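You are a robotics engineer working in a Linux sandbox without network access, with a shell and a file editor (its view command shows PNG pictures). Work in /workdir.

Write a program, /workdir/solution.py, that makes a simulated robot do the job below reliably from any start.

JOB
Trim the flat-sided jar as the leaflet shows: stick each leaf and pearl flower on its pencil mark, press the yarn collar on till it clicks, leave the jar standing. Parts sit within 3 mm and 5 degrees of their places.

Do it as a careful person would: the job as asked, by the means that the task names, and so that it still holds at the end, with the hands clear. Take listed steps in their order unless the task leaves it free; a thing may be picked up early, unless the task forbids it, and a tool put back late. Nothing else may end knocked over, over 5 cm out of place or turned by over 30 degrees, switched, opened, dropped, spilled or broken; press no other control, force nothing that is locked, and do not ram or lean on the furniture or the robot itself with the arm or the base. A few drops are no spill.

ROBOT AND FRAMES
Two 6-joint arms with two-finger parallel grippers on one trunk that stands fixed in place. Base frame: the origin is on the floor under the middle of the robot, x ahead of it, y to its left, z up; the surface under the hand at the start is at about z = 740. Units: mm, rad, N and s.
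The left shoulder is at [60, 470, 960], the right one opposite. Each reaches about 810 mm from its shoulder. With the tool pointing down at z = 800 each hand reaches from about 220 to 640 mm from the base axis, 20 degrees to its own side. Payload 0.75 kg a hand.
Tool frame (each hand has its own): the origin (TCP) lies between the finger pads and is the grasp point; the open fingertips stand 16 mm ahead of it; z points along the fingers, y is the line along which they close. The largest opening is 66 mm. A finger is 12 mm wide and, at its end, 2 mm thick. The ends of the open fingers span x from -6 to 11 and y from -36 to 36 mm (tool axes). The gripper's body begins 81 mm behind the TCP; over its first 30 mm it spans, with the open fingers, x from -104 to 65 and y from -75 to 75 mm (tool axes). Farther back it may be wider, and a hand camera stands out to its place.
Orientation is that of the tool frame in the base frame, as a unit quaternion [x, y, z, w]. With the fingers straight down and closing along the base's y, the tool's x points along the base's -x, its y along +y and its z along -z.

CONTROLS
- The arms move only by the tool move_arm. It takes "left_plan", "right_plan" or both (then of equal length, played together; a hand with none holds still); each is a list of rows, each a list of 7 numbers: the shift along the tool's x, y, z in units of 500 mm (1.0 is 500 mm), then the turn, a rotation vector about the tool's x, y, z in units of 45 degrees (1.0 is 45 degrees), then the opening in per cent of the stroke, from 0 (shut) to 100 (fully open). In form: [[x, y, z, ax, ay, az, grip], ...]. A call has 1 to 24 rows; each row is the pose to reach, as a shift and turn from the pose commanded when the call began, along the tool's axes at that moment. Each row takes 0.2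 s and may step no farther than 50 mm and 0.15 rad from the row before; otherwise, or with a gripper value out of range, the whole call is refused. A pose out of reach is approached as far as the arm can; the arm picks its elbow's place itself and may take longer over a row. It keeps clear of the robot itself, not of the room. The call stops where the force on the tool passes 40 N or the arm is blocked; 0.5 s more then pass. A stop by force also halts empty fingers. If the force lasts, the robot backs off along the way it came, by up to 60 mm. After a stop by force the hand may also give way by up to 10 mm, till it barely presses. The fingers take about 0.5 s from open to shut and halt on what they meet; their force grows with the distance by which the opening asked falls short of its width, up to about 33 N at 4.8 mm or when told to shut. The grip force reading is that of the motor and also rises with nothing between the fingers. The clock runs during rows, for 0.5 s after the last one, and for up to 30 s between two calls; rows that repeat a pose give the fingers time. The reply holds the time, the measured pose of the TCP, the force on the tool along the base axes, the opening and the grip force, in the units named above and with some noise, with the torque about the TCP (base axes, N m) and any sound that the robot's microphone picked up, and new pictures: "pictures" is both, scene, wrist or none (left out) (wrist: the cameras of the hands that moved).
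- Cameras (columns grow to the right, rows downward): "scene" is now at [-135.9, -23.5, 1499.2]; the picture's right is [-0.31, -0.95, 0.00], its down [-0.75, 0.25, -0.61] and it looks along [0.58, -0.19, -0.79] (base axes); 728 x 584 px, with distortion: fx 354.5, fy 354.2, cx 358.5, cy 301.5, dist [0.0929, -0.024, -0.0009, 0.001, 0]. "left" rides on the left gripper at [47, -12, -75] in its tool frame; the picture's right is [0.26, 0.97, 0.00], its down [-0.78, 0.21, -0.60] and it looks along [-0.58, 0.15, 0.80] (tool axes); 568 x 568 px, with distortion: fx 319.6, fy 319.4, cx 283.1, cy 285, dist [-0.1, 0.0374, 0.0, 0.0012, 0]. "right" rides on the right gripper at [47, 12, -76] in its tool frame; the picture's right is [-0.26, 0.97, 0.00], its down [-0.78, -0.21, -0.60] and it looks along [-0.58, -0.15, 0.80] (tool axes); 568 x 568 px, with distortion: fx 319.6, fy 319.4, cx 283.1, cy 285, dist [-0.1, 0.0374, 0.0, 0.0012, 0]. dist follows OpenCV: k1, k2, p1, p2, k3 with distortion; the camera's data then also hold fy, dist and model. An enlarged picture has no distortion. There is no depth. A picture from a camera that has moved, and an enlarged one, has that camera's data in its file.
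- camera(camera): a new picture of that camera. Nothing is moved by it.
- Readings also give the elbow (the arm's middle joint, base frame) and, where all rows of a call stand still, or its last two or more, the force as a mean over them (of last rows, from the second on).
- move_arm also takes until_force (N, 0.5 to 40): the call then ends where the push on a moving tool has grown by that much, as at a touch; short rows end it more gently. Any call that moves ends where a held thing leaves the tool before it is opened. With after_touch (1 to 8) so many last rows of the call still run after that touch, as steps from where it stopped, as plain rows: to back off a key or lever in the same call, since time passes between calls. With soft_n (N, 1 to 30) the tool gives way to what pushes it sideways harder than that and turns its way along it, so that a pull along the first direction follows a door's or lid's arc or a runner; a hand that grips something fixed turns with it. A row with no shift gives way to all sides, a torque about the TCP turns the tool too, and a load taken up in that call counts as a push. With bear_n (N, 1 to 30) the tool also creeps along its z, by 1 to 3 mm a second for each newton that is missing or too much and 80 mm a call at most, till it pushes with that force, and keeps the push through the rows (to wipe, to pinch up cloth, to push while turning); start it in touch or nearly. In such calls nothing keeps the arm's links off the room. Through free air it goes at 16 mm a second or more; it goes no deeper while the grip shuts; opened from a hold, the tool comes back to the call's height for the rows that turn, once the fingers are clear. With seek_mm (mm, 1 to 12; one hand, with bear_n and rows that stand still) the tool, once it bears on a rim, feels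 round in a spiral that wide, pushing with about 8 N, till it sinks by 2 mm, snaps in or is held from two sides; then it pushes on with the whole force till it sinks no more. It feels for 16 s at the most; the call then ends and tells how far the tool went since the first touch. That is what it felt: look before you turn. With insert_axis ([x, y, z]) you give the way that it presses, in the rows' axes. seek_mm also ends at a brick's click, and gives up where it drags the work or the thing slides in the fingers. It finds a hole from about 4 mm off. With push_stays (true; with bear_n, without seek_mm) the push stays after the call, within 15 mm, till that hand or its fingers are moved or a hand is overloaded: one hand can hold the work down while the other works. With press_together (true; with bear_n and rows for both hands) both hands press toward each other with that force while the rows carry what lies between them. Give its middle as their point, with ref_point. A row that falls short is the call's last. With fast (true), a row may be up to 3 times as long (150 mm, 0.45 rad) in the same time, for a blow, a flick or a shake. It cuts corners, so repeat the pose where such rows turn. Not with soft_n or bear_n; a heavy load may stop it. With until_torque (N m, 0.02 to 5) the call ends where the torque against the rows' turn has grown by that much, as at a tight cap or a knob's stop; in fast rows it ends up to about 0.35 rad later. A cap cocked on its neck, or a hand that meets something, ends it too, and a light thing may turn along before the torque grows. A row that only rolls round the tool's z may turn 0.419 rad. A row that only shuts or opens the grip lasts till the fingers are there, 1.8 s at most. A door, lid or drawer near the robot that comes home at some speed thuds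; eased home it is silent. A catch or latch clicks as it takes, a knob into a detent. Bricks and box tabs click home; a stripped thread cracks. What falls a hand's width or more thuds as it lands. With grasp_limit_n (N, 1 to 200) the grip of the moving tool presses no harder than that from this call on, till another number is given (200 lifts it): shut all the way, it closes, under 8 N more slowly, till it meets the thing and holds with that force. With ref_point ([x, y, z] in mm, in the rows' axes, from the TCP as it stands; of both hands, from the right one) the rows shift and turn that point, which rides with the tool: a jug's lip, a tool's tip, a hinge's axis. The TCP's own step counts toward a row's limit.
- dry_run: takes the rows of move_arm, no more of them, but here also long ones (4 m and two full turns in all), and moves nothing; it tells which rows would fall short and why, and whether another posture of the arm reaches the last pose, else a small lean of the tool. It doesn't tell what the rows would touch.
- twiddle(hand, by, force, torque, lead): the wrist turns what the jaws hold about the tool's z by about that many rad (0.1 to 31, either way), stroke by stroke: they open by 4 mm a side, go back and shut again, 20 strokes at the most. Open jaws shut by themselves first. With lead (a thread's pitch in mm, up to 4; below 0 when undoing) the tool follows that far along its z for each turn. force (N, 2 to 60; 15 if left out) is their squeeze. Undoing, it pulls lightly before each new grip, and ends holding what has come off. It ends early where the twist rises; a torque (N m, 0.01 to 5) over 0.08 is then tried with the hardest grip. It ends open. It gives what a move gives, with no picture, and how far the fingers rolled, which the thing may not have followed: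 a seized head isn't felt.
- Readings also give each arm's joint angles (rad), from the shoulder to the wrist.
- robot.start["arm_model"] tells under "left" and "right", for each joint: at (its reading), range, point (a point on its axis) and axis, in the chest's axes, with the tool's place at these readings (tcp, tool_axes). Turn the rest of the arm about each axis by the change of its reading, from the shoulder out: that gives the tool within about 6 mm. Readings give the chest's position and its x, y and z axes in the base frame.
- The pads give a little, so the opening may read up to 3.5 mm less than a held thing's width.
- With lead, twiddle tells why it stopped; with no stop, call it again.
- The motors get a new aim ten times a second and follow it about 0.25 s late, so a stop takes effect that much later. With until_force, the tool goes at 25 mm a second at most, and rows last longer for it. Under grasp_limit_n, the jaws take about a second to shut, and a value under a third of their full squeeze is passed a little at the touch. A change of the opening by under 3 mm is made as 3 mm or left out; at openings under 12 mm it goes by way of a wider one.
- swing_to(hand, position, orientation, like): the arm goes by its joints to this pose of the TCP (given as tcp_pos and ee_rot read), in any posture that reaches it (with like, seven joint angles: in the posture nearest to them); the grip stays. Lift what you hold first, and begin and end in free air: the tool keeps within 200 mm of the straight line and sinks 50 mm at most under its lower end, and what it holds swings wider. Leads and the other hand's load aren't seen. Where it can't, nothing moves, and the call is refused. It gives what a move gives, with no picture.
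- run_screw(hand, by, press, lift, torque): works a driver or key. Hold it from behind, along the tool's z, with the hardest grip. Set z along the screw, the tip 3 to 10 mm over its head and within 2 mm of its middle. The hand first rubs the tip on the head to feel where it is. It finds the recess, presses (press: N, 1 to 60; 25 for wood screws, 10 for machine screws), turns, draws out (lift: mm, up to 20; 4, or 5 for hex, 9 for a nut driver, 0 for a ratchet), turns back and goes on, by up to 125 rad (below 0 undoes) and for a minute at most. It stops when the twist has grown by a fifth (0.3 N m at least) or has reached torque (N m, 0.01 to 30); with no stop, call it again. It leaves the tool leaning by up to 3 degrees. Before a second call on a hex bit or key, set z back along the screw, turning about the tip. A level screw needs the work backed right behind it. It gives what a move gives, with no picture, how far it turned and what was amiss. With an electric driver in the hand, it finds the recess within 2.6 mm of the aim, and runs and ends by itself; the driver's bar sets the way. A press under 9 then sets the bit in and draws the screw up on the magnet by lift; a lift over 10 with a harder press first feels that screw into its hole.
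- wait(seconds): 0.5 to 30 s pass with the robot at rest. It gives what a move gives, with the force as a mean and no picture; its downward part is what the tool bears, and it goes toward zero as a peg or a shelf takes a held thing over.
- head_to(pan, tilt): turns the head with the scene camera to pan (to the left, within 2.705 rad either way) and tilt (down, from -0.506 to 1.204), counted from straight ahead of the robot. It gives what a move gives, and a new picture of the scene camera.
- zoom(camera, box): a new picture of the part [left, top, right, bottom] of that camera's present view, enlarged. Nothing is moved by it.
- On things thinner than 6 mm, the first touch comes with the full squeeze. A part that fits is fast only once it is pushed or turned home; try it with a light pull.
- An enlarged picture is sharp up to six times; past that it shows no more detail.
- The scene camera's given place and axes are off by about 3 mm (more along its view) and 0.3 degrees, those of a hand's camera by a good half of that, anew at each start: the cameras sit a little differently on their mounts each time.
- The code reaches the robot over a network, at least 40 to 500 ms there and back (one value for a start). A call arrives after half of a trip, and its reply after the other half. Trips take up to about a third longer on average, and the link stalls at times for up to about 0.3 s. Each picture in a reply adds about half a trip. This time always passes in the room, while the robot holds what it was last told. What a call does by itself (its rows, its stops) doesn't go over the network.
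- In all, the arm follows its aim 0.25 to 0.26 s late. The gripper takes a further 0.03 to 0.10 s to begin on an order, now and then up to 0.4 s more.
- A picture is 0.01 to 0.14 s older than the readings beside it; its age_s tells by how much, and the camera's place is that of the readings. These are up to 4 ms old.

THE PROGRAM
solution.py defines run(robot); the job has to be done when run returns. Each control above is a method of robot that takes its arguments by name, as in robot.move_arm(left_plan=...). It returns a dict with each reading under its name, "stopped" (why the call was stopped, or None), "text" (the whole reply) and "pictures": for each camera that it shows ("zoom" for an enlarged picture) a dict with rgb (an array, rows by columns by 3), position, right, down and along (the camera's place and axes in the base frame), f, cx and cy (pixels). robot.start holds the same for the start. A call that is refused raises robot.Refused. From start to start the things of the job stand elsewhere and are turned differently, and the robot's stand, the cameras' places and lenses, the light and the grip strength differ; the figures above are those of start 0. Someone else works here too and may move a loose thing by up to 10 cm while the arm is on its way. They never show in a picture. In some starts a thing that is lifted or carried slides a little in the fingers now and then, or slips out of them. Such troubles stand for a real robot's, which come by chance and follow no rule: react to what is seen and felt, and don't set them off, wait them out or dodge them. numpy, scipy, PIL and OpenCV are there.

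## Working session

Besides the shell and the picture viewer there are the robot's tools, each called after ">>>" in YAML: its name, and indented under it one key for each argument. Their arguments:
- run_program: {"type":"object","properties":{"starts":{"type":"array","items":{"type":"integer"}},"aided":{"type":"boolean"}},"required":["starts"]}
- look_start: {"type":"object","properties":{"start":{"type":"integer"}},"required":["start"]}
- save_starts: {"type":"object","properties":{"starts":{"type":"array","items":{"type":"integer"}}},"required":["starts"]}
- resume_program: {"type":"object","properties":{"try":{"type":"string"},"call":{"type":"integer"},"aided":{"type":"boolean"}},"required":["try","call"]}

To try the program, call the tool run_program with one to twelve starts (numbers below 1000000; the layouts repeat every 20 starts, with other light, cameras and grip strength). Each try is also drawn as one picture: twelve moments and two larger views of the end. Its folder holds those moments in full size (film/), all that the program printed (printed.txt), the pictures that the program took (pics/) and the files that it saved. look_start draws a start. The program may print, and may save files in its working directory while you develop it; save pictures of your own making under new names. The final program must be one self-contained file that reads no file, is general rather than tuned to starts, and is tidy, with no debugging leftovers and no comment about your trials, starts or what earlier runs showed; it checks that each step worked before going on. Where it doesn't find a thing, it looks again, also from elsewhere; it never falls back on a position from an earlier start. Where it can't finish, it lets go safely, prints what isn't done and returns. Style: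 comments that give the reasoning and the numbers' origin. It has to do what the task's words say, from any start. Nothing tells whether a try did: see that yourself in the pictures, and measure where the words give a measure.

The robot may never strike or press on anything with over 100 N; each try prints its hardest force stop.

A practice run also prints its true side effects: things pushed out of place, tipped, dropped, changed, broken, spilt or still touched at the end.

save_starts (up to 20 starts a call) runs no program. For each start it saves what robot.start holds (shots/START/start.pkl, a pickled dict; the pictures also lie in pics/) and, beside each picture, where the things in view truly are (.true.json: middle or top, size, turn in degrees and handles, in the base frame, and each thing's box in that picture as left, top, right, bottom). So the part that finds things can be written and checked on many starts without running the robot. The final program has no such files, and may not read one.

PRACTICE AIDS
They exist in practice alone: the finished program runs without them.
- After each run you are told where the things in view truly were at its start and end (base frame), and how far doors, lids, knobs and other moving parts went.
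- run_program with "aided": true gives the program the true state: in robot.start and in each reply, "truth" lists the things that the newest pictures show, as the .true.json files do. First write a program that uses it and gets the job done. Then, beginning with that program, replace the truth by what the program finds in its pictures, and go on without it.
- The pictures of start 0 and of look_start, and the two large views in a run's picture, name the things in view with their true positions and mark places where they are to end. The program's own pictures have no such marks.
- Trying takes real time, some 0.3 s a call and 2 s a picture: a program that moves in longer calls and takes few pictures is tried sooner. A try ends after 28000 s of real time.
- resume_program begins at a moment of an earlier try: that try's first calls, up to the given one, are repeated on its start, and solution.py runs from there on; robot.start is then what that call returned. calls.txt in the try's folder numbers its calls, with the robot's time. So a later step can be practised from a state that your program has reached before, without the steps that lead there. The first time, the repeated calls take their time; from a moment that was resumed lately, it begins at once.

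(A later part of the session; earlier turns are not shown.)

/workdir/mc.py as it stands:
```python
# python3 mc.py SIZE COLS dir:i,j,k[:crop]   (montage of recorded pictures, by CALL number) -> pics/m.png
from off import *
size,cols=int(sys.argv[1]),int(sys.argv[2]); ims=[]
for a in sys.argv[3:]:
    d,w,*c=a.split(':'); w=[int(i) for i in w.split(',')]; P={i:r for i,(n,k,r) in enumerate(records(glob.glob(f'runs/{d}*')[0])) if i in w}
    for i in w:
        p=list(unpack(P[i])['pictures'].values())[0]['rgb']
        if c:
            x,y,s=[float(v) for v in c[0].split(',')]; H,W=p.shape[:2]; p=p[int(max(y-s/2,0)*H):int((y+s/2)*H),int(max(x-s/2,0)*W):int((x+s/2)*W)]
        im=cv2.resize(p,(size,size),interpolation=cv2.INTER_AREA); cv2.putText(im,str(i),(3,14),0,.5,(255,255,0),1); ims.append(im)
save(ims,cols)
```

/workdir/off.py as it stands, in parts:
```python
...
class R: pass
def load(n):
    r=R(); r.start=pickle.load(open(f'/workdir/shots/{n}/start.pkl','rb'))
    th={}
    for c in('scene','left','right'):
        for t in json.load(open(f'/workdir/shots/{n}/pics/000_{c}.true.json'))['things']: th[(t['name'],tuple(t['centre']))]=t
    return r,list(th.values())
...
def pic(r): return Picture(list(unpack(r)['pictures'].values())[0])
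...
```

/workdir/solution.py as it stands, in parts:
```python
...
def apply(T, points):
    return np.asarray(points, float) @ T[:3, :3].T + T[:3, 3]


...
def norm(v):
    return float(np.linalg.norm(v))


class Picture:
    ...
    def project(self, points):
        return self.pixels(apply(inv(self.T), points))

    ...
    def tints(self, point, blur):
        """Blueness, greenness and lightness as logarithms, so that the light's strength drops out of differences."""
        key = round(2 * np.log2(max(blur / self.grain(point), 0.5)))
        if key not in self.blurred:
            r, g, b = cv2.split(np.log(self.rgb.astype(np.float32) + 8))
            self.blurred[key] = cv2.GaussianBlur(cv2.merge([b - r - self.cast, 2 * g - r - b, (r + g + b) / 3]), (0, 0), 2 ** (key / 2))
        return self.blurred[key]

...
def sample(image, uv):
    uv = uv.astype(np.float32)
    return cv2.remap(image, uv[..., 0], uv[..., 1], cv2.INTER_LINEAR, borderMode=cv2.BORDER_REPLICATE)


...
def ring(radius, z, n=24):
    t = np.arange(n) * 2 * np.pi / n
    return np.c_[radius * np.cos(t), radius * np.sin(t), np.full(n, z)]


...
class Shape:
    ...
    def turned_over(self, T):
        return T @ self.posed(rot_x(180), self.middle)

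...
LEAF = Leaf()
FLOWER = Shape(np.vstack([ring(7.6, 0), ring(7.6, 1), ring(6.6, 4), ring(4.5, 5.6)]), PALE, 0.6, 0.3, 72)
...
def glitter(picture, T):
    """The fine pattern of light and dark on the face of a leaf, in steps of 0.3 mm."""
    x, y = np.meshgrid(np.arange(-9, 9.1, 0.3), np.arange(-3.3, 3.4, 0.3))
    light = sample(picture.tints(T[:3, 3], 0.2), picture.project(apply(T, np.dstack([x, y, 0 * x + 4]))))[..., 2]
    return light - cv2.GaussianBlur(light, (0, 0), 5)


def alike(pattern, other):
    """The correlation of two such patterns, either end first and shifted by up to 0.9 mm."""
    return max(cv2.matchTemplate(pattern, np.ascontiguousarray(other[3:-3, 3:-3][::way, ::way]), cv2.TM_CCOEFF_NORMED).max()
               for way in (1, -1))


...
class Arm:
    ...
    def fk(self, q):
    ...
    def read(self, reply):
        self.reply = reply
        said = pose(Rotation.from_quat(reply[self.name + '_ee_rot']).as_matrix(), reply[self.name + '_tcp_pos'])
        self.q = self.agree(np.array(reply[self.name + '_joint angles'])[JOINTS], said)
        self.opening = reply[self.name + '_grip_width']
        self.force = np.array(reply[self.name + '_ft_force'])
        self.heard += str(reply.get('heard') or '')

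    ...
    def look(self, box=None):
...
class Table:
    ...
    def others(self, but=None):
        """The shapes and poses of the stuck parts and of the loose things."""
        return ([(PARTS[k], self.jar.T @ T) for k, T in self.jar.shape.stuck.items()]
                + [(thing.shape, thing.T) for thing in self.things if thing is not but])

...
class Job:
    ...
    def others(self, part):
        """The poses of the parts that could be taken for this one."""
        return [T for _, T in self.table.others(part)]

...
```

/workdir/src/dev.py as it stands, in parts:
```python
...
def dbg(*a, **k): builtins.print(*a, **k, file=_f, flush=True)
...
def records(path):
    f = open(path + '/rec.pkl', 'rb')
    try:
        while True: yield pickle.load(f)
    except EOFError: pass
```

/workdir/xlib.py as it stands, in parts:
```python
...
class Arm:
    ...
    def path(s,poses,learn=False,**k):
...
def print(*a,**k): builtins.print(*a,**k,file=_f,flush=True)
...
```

```bash
cd /workdir; cat > lx.sh <<'EOF'
#!/bin/bash
# lx.sh RUN [pattern] : recovery log
f=$(ls -d runs/$1* | tail -1)/dbg.txt
grep -E "${2:-INJECT|TROUBLE|EXAMINED|TRUE|REGRIP|took|put |over |OFF|pressed|face\?|loose\? True}" $f | sed -E "s/np\.(float64|float32|False_|True_)//g; s/array//g; s/([0-9]\.[0-9][0-9])[0-9]+/\1/g; s/  */ /g; s/\[ /[/g; s/ \]/]/g; s/'//g" | cut -c1-${W:-170}
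EOF
chmod +x lx.sh; ./lx.sh 037_start100 'INJECT|TROUBLE|EXAMINED|TRUE|REGRIP|took|put |over |OFF|pressed|face\?|loose\? True|look |fit |approach' | head -90
```

```text
 approach [1.08 0.26 0.35] [-0.04 -0.06 0.04] [1. -5. -4. 3. -1. 1.] [0.2 -0.3 2.]
 took 65 9.0 10.80 [3.22 -0. 16.85] [-0.1 -1.2 3.5]
INJECT 68 0 [314.52 60.28 864.32]
TROUBLE 68 injected
 look 79 [((0.67), ([324.97, 60.09, 741.85]))]
 look 81 [((0.62), ([327.37, 60.69, 741.85]))]
 fit 2 [324.52 60.43 745.11] [0.28 0.96 -0.04] 0.2 0.99
 look 84 []
 face? 0.29 0.17
 EXAMINED 84 left 1 [324.52 60.43 745.11] [0.28 0.96 -0.04] 161 1.14
 TRUE {name: glitter leaf, centre: [327.0, 62.0, 742.0], yaw: 4.0, tilt: 0, foot_top_z: [740.0, 744.0]}
 REGRIP 85 left lean -30 to 52 [315.45 165.09 769.19] 25 room -3.93
 over 88 [0. 0. 0.] 0.0
TROUBLE 88 a part is not where it was
 look 98 [((0.68), ([325.06, 59.2 , 741.85]))]
 look 100 [((0.62), ([326.86, 61. , 741.85]))]
 fit 2 [323.77 60.04 745.4] [0.23 0.97 -0.09] 0.4 0.98
 look 103 []
 face? 0.28 0.14
 EXAMINED 103 left 1 [323.77 60.04 745.4] [0.23 0.97 -0.09] 160 1.13
 TRUE {name: glitter leaf, centre: [327.0, 62.0, 742.0], yaw: 4.0, tilt: 0, foot_top_z: [740.0, 744.0]}
 REGRIP 104 left lean -15 to 52 [315.04 165.81 769.9] 25 room -8.25
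 over 107 [-2.47 -3.35 0.61] 0.35
TROUBLE 107 a part is not where it was
 look 118 [((0.65), ([329.46, 58.12, 741.85]))]
 look 120 [((0.62), ([326.46, 60.52, 741.85]))]
 fit 2 [327.14 59.07 742.72] [0.11 0.99 -0.12] 1.6 0.99
 look 123 []
 face? 0.21 0.08
 EXAMINED 123 left 1 [327.14 59.07 742.72] [0.11 0.99 -0.12] 162 1.14
 TRUE {name: glitter leaf, centre: [327.0, 62.0, 742.0], yaw: 4.0, tilt: 0, foot_top_z: [740.0, 744.0]}
 REGRIP 124 left lean -30 to 52 [370.9 166. 769.19] 23 room -14.73
 over 127 [0. 0. 0.] 0.0
TROUBLE 127 a part is not where it was
 look 137 [((0.67), ([323.79, 59.46, 741.85]))]
 look 139 [((0.62), ([326.19, 60.06, 741.85]))]
 fit 2 [323.39 59.77 745.03] [0.27 0.96 -0.05] 0.2 0.97
 look 142 []
 face? 0.29 0.18
 EXAMINED 142 left 1 [323.39 59.77 745.03] [0.27 0.96 -0.05] 160 1.12
 TRUE {name: glitter leaf, centre: [327.0, 62.0, 742.0], yaw: 4.0, tilt: 0, foot_top_z: [740.0, 744.0]}
 REGRIP 143 left lean -30 to 52 [315.45 165.09 769.19] 25 room -21.54
 over 146 [0. 0. 0.] 0.0
TROUBLE 146 a part is not where it was
 look 156 [((0.67), ([324.48, 58.6 , 741.85]))]
 look 158 [((0.63), ([326.28, 60.4 , 741.85]))]
 fit 2 [323.19 59.43 744.93] [0.25 0.96 -0.08] 0.4 0.97
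 look 161 []
 face? 0.27 0.16
 EXAMINED 161 left 1 [323.19 59.43 744.93] [0.25 0.96 -0.08] 159 1.12
 TRUE {name: glitter leaf, centre: [327.0, 62.0, 742.0], yaw: 4.0, tilt: 0, foot_top_z: [740.0, 744.0]}
 REGRIP 162 left lean -15 to 52 [315.04 165.81 769.72] 25 room -26.12
 over 165 [5.42 1.76 -0.14] 0.43
TROUBLE 165 a part is not where it was
 look 176 [((0.67), ([324.75, 58.7 , 741.85]))]
 look 178 [((0.62), ([325.35, 59.3 , 741.85]))]
 fit 2 [323.47 59.1 744.7] [0.24 0.97 -0.09] 0.1 0.98
 look 181 []
 face? 0.28 0.16
 EXAMINED 181 left 1 [323.47 59.1 744.7] [0.24 0.97 -0.09] 159 1.13
 TRUE {name: glitter leaf, centre: [327.0, 62.0, 742.0], yaw: 4.0, tilt: 0, foot_top_z: [740.0, 744.0]}
 REGRIP 182 left lean -15 to 52 [315.04 165.81 769.88] 25 room -32.24
 over 185 [5.17 2.26 -0.22] 0.41
TROUBLE 185 a part is not where it was
 look 196 [((0.67), ([328.6 , 57.71, 741.85]))]
 look 198 [((0.61), ([325.6 , 60.11, 741.85]))]
 fit 2 [325.25 59.42 744.19] [0.07 -0.9 0.43] 1.6 0.99
 look 201 []
 face? 0.28 0.38
 EXAMINED 201 left 1 [325.25 59.42 744.19] [-0.07 0.9 -0.43] 166 1.14
 TRUE {name: glitter leaf, centre: [327.0, 62.0, 742.0], yaw: 4.0, tilt: 0, foot_top_z: [740.0, 744.0]}
 look 205 [((0.64), ([326.45, 60.02, 744.19]))]
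 look 207 [((0.64), ([330.05, 58.22, 744.19]))]
 fit 2 [326.86 61.09 740.6] [0.14 -0.39 0.91] 0.6 0.93
 look 210 [((0.61), ([322.85, 60.62, 744.19]))]
 fit 2 [325.83 61.01 741.38] [0.04 -0.4 0.91] 0.2 0.96
 fit 2 [327.22 61.18 740.38] [0.05 -0.37 0.93] 0.7 0.94
 fit 3 [326.37 61.1 740.78] [0.03 -0.36 0.93] 0.9 0.92
 face? 0.96 0.94
 face? 0.87 0.26
 face? 0.62 0.71
 EXAMINED 210 right 1 [326.37 61.1 740.78] [0.03 -0.36 0.93] 4 1.22
 TRUE {name: glitter leaf, centre: [327.0, 62.0, 742.0], yaw: 4.0, tilt: 0, foot_top_z: [740.0, 744.0]}
 REGRIP 211 right lean -15 to -15 [368.7 23.21 758.37] 19 room -10.23
 over 214 [0.71 0.36 -0.47] 0.95
 approach [8.88 2.15 20.49] [1.01 -0.88 -0.18] [1. -5. -4. 3. -1. 1.] [-3.2 -9.1 20.2]
 approach [9.69 2.44 20.61] [1.23 -0.97 -0.34] [1. -5. -4. 3. -1. 1.] [-4.4 -12.5 20.8]
TROUBLE 218 the fingers came down on something
 look 228 [((0.68), ([323.88, 58.52, 741.85]))]
 look 230 [((0.63), ([326.28, 59.72, 741.85]))]
```

```bash
cd /workdir && python3 mc.py 300 4 037_start100:79,81,84,88,205,207,210,214
```

```text
(no output)
```

View /workdir/pics/m.png

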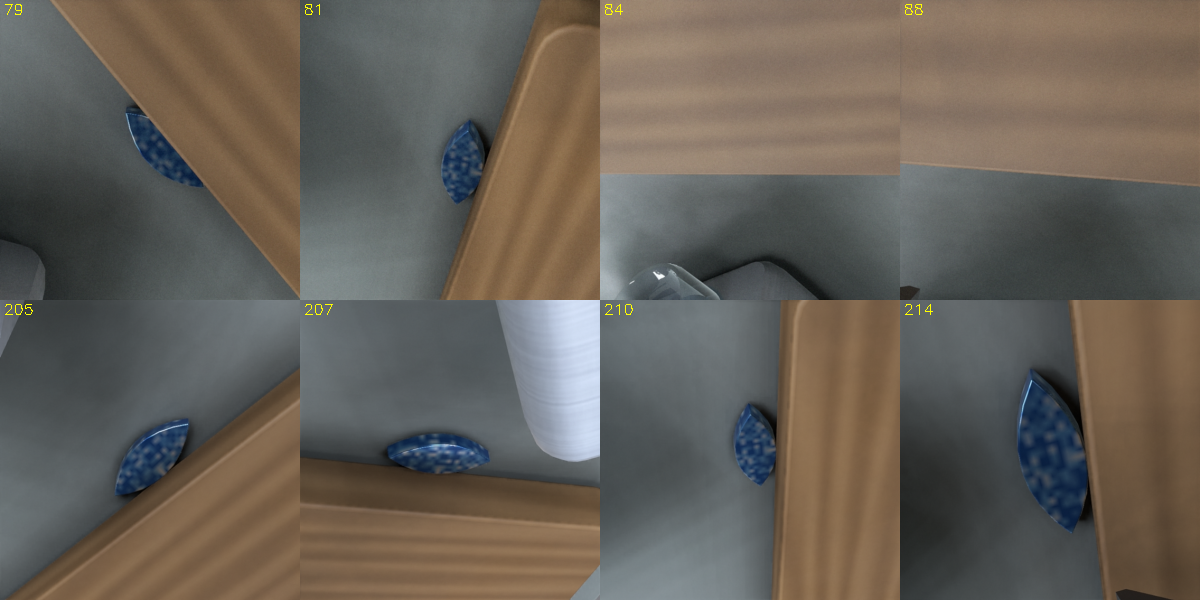

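```bash
cd /workdir && ./lx.sh 037_start101 | sed 's/name: //; s/centre: //; s/foot_top_z: //' | head -110
```

```text
 took 61 9.0 10.80 [2.48 0. 16.45] [-1.2 0.4 1.4]
INJECT 64 0 [332.64 133.87 868.32]
TROUBLE 64 injected
 face? 0.91 0.99
 face? 0.69 0.98
 face? 0.71 0.91
 EXAMINED 80 left 1 [354.09 137.93 759.44] [-0. -0. 1.] 167 1.15
 TRUE {glitter leaf, [353.0, 139.0, 760.0], yaw: 166.0, tilt: 0, [758.0, 762.0]}
 took 87 8.6 10.80 [4.19 0. 16.42] [-1. 2.3 4.5]
 OFF 0 [1.97 -0.21 0.1] -0.80
 pressed 104 [((10.6), ([0.87, 1.25, -1.19])), ((7.7), ([-0.7 , -0.13, -0.89]))]
 OFF 0 [1.96 -0.23 -0.22] -0.74
 face? 0.46 0.33
 face? 0.84 0.15
 EXAMINED 113 left 1 [397.33 144.66 771.08] [0.98 0.14 -0.17] 98 1.11
 TRUE {glitter leaf, [395.0, 146.0, 772.0], yaw: -86.0, tilt: 0, [770.0, 774.0]}
 REGRIP 114 left lean 38 to -60 [365.96 166.44 773.53] 36 room 4
 over 118 [-1.51 0.09 0.04] 0.64
 took 123 24.6 27.77 [1.49 -0.01 15.36] [-3.8 1.9 3.]
 put 125 24.2 [-1.3 3.5 5.2]
 face? 0.36 0.75
 EXAMINED 135 left 1 [367.26 174.24 764.63] [-0.17 -0.98 0.09] 170 1.02
 TRUE {glitter leaf, [367.0, 175.0, 763.0], yaw: -10.0, tilt: 90, [757.0, 770.0]}
 REGRIP 136 left lean 15 to -66 [356.82 185.93 772.46] 36 room 4
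 over 139 [1.26 0.79 -0.36] 1.0
 took 143 24.2 27.73 [4.4 -0.01 15.28] [0. 0.2 2.1]
TROUBLE 146 the left arm fell short: out of reach
 put 152 24.0 [-2.9 0.3 5.8]
 face? 0.92 0.99
 face? 0.69 0.98
 EXAMINED 170 left 1 [354.11 203.85 760.21] [0. -0. 1.] 143 1.15
 TRUE {glitter leaf, [353.0, 205.0, 760.0], yaw: -37.0, tilt: 0, [758.0, 762.0]}
 took 179 8.6 10.81 [6.13 0.01 16.69] [0.2 2.7 9.5]
INJECT 182 1 [355.3 161.49 872.36]
TROUBLE 182 injected
 face? 0.92 0.95
 face? 0.69 0.98
 EXAMINED 197 left 1 [381.83 159.35 759.65] [0. 0. 1.] 172 1.13
 TRUE {glitter leaf, [380.0, 160.0, 760.0], yaw: -9.0, tilt: 0, [758.0, 762.0]}
 took 204 9.1 10.81 [4.14 0.01 16.76] [-0.5 1.2 7.4]
 OFF 1 [-1.24 0.27 -0.03] -2.12
 pressed 219 [((11.5), ([0.07, 0.47, -0.92])), ((10.5), ([1.48, 0.61, -0.72]))]
 OFF 1 [-1.29 0.23 -0.14] -2.15
 face? 0.91 0.97
 face? 0.67 0.96
 face? 0.67 0.92
 EXAMINED 228 left 1 [463.43 148.82 771.35] [-0. -0. 1.] 96 1.17
 TRUE {glitter leaf, [462.0, 150.0, 772.0], yaw: -86.0, tilt: 0, [770.0, 774.0]}
 took 234 8.9 10.80 [3.61 0. 16.67] [0.4 0.2 2.8]
INJECT 237 2 [461.91 142.77 859.48]
TROUBLE 237 injected
 face? 0.91 0.22
 face? 0.68 0.24
 EXAMINED 252 left 1 [449.24 131.2 759.84] [-0. -0. -1.] 32 1.12
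 TRUE {glitter leaf, [448.0, 132.0, 760.0], yaw: 31.0, tilt: 180, [758.0, 762.0]}
 REGRIP 253 left lean 51 to -66 [423.05 226.21 776.79] 19 room 4
 over 256 [-0.37 0.94 -0.15] 1.0
 took 259 9.0 10.80 [1.15 -0. 15.1] [-1.9 4.6 4.9]
 put 262 9.1 [-4.5 2.6 7.8]
 face? 0.91 0.89
 face? 0.57 0.50
 face? 0.88 0.52
 EXAMINED 272 left 1 [422.29 222.43 758.86] [0.01 0.25 0.97] 48 1.21
 TRUE {glitter leaf, [419.0, 223.0, 760.0], yaw: -128.0, tilt: 0, [758.0, 762.0]}
 REGRIP 273 left lean 0 to 15 [421.17 221.66 773.89] 19 room 1.86
 over 276 [-1.19 -0.17 -0.3] 1.0
TROUBLE 280 the fingers came down on something
 face? 0.92 0.89
 face? 0.59 0.49
 face? 0.89 0.43
 EXAMINED 295 left 1 [422.47 222.26 758.72] [-0.04 0.3 0.95] 48 1.20
 TRUE {glitter leaf, [419.0, 223.0, 760.0], yaw: -128.0, tilt: 0, [758.0, 762.0]}
 REGRIP 296 left lean 0 to 15 [421.17 221.66 774.17] 36 room 1.71
 over 299 [-0.9 -0.53 0.13] 1.0
TROUBLE 303 the fingers came down on something
 face? 0.91 0.95
 face? 0.68 0.95
 face? 0.71 0.98
 EXAMINED 318 left 1 [421.6 222.19 759.89] [0. -0. 1.] 52 1.18
 TRUE {glitter leaf, [419.0, 223.0, 760.0], yaw: -128.0, tilt: 0, [758.0, 762.0]}
 REGRIP 319 left lean 0 to 0 [418.68 223.75 774.5] 19 room -2
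 over 322 [-0.4 0.68 -0.18] 1.0
 took 326 8.8 10.80 [4.05 -0. 17.2] [-2.3 1.4 8.]
 put 328 8.6 [0.7 0.2 4.7]
 face? 0.91 0.99
 face? 0.68 0.96
 face? 0.68 0.96
 EXAMINED 337 left 1 [417.84 226.1 759.84] [0. -0. 1.] 141 1.20
 TRUE {glitter leaf, [416.0, 227.0, 760.0], yaw: -40.0, tilt: 0, [758.0, 762.0]}
 took 344 8.5 10.80 [-1.59 -0. 17.44] [2.4 -1. 9.6]
 OFF 2 [1.26 -0.95 0.14] 0.61
 pressed 360 [((13.3), ([1.64, -0.5 , -0.61])), ((8.1), ([1.38, 1.31, -0.33]))]
 OFF 2 [1.02 -0.79 -0.9] 0.14
 face? 0.93 0.05
 face? 0.69 0.02
 face? 0.72 0.01
 EXAMINED 372 right 2 [339.2 -279.3 770.69] [0. 0. 1.] 8 1.11
 TRUE {large pearl flower, [344.0, -278.0, 773.0], yaw: -87.0, tilt: 0, [770.0, 776.0]}
 took 380 14.2 15.20 [3.69 -0.02 16.39] [-0.4 0.1 4.3]
INJECT 383 3 [325.54 -97.46 852.02]
TROUBLE 383 injected
 face? 0.92 0.05
 face? 0.70 0.01
 face? 0.70 0.02
 EXAMINED 400 right 2 [321.89 -80.38 789.74] [-0. 0. 1.] -14 1.13
 TRUE {large pearl flower, [323.0, -80.0, 793.0], yaw: 27.0, tilt: 0, [790.0, 796.0]}
 REGRIP 401 right lean 0 to 0 [322.68 -251.75 774.5] 23 room 1.21
 over 405 [0.3 1.08 0.2] 0.95
TROUBLE 409 the fingers came down on something
 face? 0.92 0.04
```

```bash
cd /workdir && cat rp.py; ls runs/037_start101 | head; ./lx.sh 037_start101 'TROUBLE|EXAMINED|REGRIP|over |approach|out of' | awk '/EXAMINED 400/{f=1} f' | head -16;  ./lx.sh 037_start101 'TROUBLE|EXAMINED|REGRIP|over |approach|out of' | grep -A4 'over 276'; python3 - <<'EOF'
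from off import *
for i,(n,k,r) in enumerate(records('runs/037_start101')):
    if i in (145,146): print(i,n,[ (a,r[a]) for a in r if 'left' in a and ('joint' in a or 'tcp' in a or 'reach' in a or 'rot' in a)], [l for l in r['text'].split('\n') if 'reach' in l])
EOF
```

```text
# replays a run with its own solution.py and stores the arguments of each recognise call in see.pkl
import sys,glob,os,pickle,runpy
for a in sys.argv[1:]:
    d=os.path.abspath(glob.glob(f'/workdir/runs/{a}*')[0]); os.makedirs('/tmp/rp%d'%os.getpid(),exist_ok=True); os.chdir('/tmp/rp%d'%os.getpid())
    G={}; exec(open(d+'/solution.py').read(),G); out=[]; old=G['recognise']
    class N: Refused=RuntimeError
    rob=G['Rec'](N(),d,10**6)
    def rec(p,shape,T,spread,reach,*o):
        f=old(p,shape,T,spread,reach,*o)
        out.append(dict(n=rob.n,T=p.T.copy(),clear=G['cv2'].imencode('.png',p.clear.astype('uint8'))[1],cast=p.cast,shape={G['LEAF']:'LEAF',G['FLOWER']:'FLOWER',G['COLLAR']:'COLLAR'}.get(shape,'JAR'),stuck=dict(getattr(shape,'stuck',{})),expected=T,spread=spread,reach=reach,found=f and f.T)); return f
    G['recognise']=rec; G['print']=lambda *a:0
    try: G['Job'](rob).work()
    except Exception as e: print(a,repr(e))
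    pickle.dump(out,open(d+'/see.pkl','wb')); print(a,len(out),rob.n)
calls.txt
dbg.txt
film
film.png
pics
printed.txt
rec.pkl
solution.py
 EXAMINED 400 right 2 [321.89 -80.38 789.74] [-0. 0. 1.] -14 1.13
 REGRIP 401 right lean 0 to 0 [322.68 -251.75 774.5] 23 room 1.21
 over 405 [0.3 1.08 0.2] 0.95
 approach [-0.54 -1.11 2.45] [0.17 -0.27 0.19] [2.1 -7.2 3.4 3. -6.2 -0.5] [-0.2 -2.4 6.8]
 approach [-0.84 -1.76 2.33] [-0.1 -0.06 0.1] [2.1 -7.2 3.4 3. -6.2 -0.5] [-2.3 -4.6 9.8]
TROUBLE 409 the fingers came down on something
 EXAMINED 427 right 2 [321.66 -80.18 789.73] [-0. 0. 1.] -11 1.20
 REGRIP 428 right lean 0 to 0 [322.68 -251.75 774.5] 23 room 1.21
 over 432 [-0.24 0.78 0.12] 0.93
 approach [0.25 1.35 2.45] [0.01 -0.17 0.23] [2.1 -7.2 3.4 3. -6.2 -0.5] [0.8 0.8 10.]
 approach [0.19 -0.53 2.37] [0.01 -0.07 0.08] [2.1 -7.2 3.4 3. -6.2 -0.5] [-0.7 -3. 10.1]
TROUBLE 436 the fingers came down on something
 EXAMINED 454 right 2 [321.22 -80.43 789.84] [-0. 0. 1.] -12 1.20
 REGRIP 455 right lean 0 to 0 [322.68 -251.75 774.5] 23 room 1.42
 over 459 [-0.64 -0.04 0.07] 0.91
 approach [0.23 -0.49 2.59] [0.24 -0.1 -0.16] [2.1 -7.2 3.4 3. -6.2 -0.5] [-1.8 -2.5 12.1]
 over 276 [-1.19 -0.17 -0.3] 1.0
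 approach [1.42 -1.38 3.34] [0.08 -0.2 -0.17] [2.1 -2.3 -8. 0.9 -1.7 0.3] [-1.9 2.2 11.5]
 approach [1.17 -1.43 3.33] [-0.09 -0.3 -0.04] [2.1 -2.3 -8. 0.9 -1.7 0.3] [-2. 1.6 11.3]
TROUBLE 280 the fingers came down on something
 EXAMINED 295 left 1 [422.47 222.26 758.72] [-0.04 0.3 0.95] 48 1.20
145 move_arm [('left_tcp_pos', [335.2, 175.6, 811.5]), ('left_ee_rot', [-0.144, 0.823, 0.084, 0.543]), ('left_joint angles', [1.29, 0.667, 0.0, 2.007, -1.339, 1.227, 2.663]), ("left joints allow a turn about the tool's z of", [5.585, -0.349])] []
146 move_arm [('left_tcp_pos', [358.1, 180.7, 786.2]), ('left_ee_rot', [-0.146, 0.822, 0.084, 0.544]), ('left_joint angles', [1.229, 0.75, 0.0, 1.974, -1.412, 1.197, 2.712]), ('left hand out of reach, approached as far as the arm can', "row 6 (row 6: the arm would meet the robot's body; short by 4.0 mm and 0.0 rad)"), ("left joints allow a turn about the tool's z of", [2.618, -0.349])] ["left hand out of reach, approached as far as the arm can: row 6 (row 6: the arm would meet the robot's body; short by 4.0 mm and 0.0 rad)"]
```

```bash
cd /workdir && cat > rx.py <<'EOF'
# replays an x13 run with its own solution.py; stores the pictures of each examination in exam.pkl
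import sys,glob,os,pickle
for a in sys.argv[1:]:
    d=os.path.abspath(glob.glob(f'/workdir/runs/{a}*')[0]); os.makedirs('/tmp/rp%d'%os.getpid(),exist_ok=True); os.chdir('/tmp/rp%d'%os.getpid())
    G={}; exec(open(d+'/solution.py').read(),G); out=[]; np=G['np']; cv2=G['cv2']
    class N: Refused=RuntimeError; start=next(G['records'](d))[2]
    Rec=G['Rec']; rob=Rec(N(),d,10**6); G['Rec']=lambda r:rob; G['print']=lambda *a:0
    ex=G['Job'].examine; look=G['Arm'].look; cur=[None]
    def mylook(s,box=None):
        p=look(s,box)
        if cur[0] is not None: cur[0]['pics'].append(dict(n=rob.n,T=p.T.copy(),cast=p.cast,clear=cv2.imencode('.png',p.clear.astype('uint8'))[1]))
        return p
    def myex(job,arm,part):
        c=cur[0]=dict(pics=[],shape={G['LEAF']:'LEAF',G['FLOWER']:'FLOWER',G['COLLAR']:'COLLAR'}[part.shape],prior=part.middle,others=job.others(part),pattern=job.pattern,T=None,arm=arm.name)
        try: ex(job,arm,part); c['T']=part.T
        finally:
            cur[0]=None; nxt=rob.old[0][2] if rob.old else {}
            tr=[t for t in (nxt or {}).get('truth',[]) if 'centre' in t and 'board' not in t['name'] and 'jar' not in t['name']]
            c['truth']=min(tr,key=lambda t:np.linalg.norm(t['centre']-part.middle)) if tr else None; out.append(c)
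    G['Arm'].look=mylook; G['Job'].examine=myex
    try: G['run'](N())
    except Exception as e: print(a,repr(e))
    pickle.dump(out,open(d+'/exam.pkl','wb')); print(a,len(out),rob.n)
EOF
cat >> off.py <<'EOF'
def exams(d):
    d=glob.glob(f'/workdir/runs/{d}*')[0]; C=pickle.load(open(d+'/exam.pkl','rb'))
    want={p['n'] for c in C for p in c['pics']}; R={i:r for i,(n,k,r) in enumerate(records(d)) if i in want}
    for c in C:
        P=[]
        for q in c['pics']:
            p=pic(R[q['n']]); p.T=q['T']; p.cast=q['cast']; p.clear=cv2.imdecode(q['clear'],0).astype(np.float32); p.n=q['n']; P.append(p)
        yield c,P,globals()[c['shape']]
EOF
python3 rx.py 037_start100 & python3 rx.py 037_start101; wait
python3 - <<'EOF'
from off import *
ims=[]
for c,P,sh in exams('037_start101'):
    T=c['T']
    if T is None: continue
    if sh is LEAF and c['truth']['tilt'] in(180,0) and abs(T[2,2])>.99:
        U=T if T[2,2]>0 else sh.turned_over(T)
        print(P[0].n,c['truth']['tilt'],[(round(float(alike(c['pattern'],glitter(p,U))),2),round(float(alike(c['pattern'],glitter(p,U)[::-1])),2)) for p in P])
        if c['truth']['tilt']==180 or not ims: ims+= [cv2.resize(np.uint8(np.clip(g*250+128,0,255)),None,fx=8,fy=8,interpolation=cv2.INTER_CUBIC) for g in [glitter(P[0],U)]]
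    if sh is FLOWER:
        print(P[0].n,[round(float(sample(p.tints(T[:3,3],.3),p.project(apply(T,np.array([ring(r,4,30) for r in(1.5,2.5,3.5,4.5,5.5)]))))[...,2].std()),3) for p in P])
cv2.imwrite('pics/m.png',np.vstack(ims))
# wrist at the guard
r,_=load(0); A=Arm(r,'left')
for q in ([1.29,.667,2.007,-1.339,1.227,2.663],[1.229,.75,1.974,-1.412,1.197,2.712]):
    T=A.fk(np.array(q))[0]; print(T[:3,3],apply(T,[(0,0,-200),(45,0,-200),(0,0,-130),(65,0,-85),(0,75,-85),(0,-75,-85)]).round().tolist())
EOF
```

```text
037_start100 9 240
037_start101 20 600
75 0 [(0.99, 0.27), (0.98, 0.24), (0.91, 0.22)]
165 0 [(0.99, 0.23), (0.99, 0.25), (0.96, 0.29)]
192 0 [(0.95, 0.24), (0.99, 0.27), (0.98, 0.25)]
223 0 [(0.98, 0.21), (0.96, 0.25), (0.93, 0.28)]
247 180 [(0.22, 0.19), (0.24, 0.16), (0.28, 0.23)]
313 0 [(0.96, 0.27), (0.96, 0.26), (0.98, 0.29)]
332 0 [(1.0, 0.22), (0.96, 0.27), (0.97, 0.25)]
367 [0.198, 0.171, 0.168]
395 [0.217, 0.183, 0.164]
422 [0.197, 0.186, 0.162]
449 [0.197, 0.186, 0.159]
477 [0.205, 0.188, 0.169]
502 [0.202, 0.187, 0.163]
529 [0.199, 0.187, 0.165]
556 [0.202, 0.187, 0.162]
583 [0.201, 0.187, 0.164]
[335.46 175.42 811.49] [[162.0, 117.0, 891.0], [145.0, 110.0, 850.0], [222.0, 137.0, 863.0], [238.0, 141.0, 786.0], [237.0, 221.0, 844.0], [286.0, 80.0, 847.0]]
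[357.83 180.65 786.09] [[184.0, 122.0, 865.0], [167.0, 115.0, 823.0], [245.0, 142.0, 837.0], [260.0, 146.0, 760.0], [259.0, 226.0, 818.0], [309.0, 85.0, 821.0]]
```

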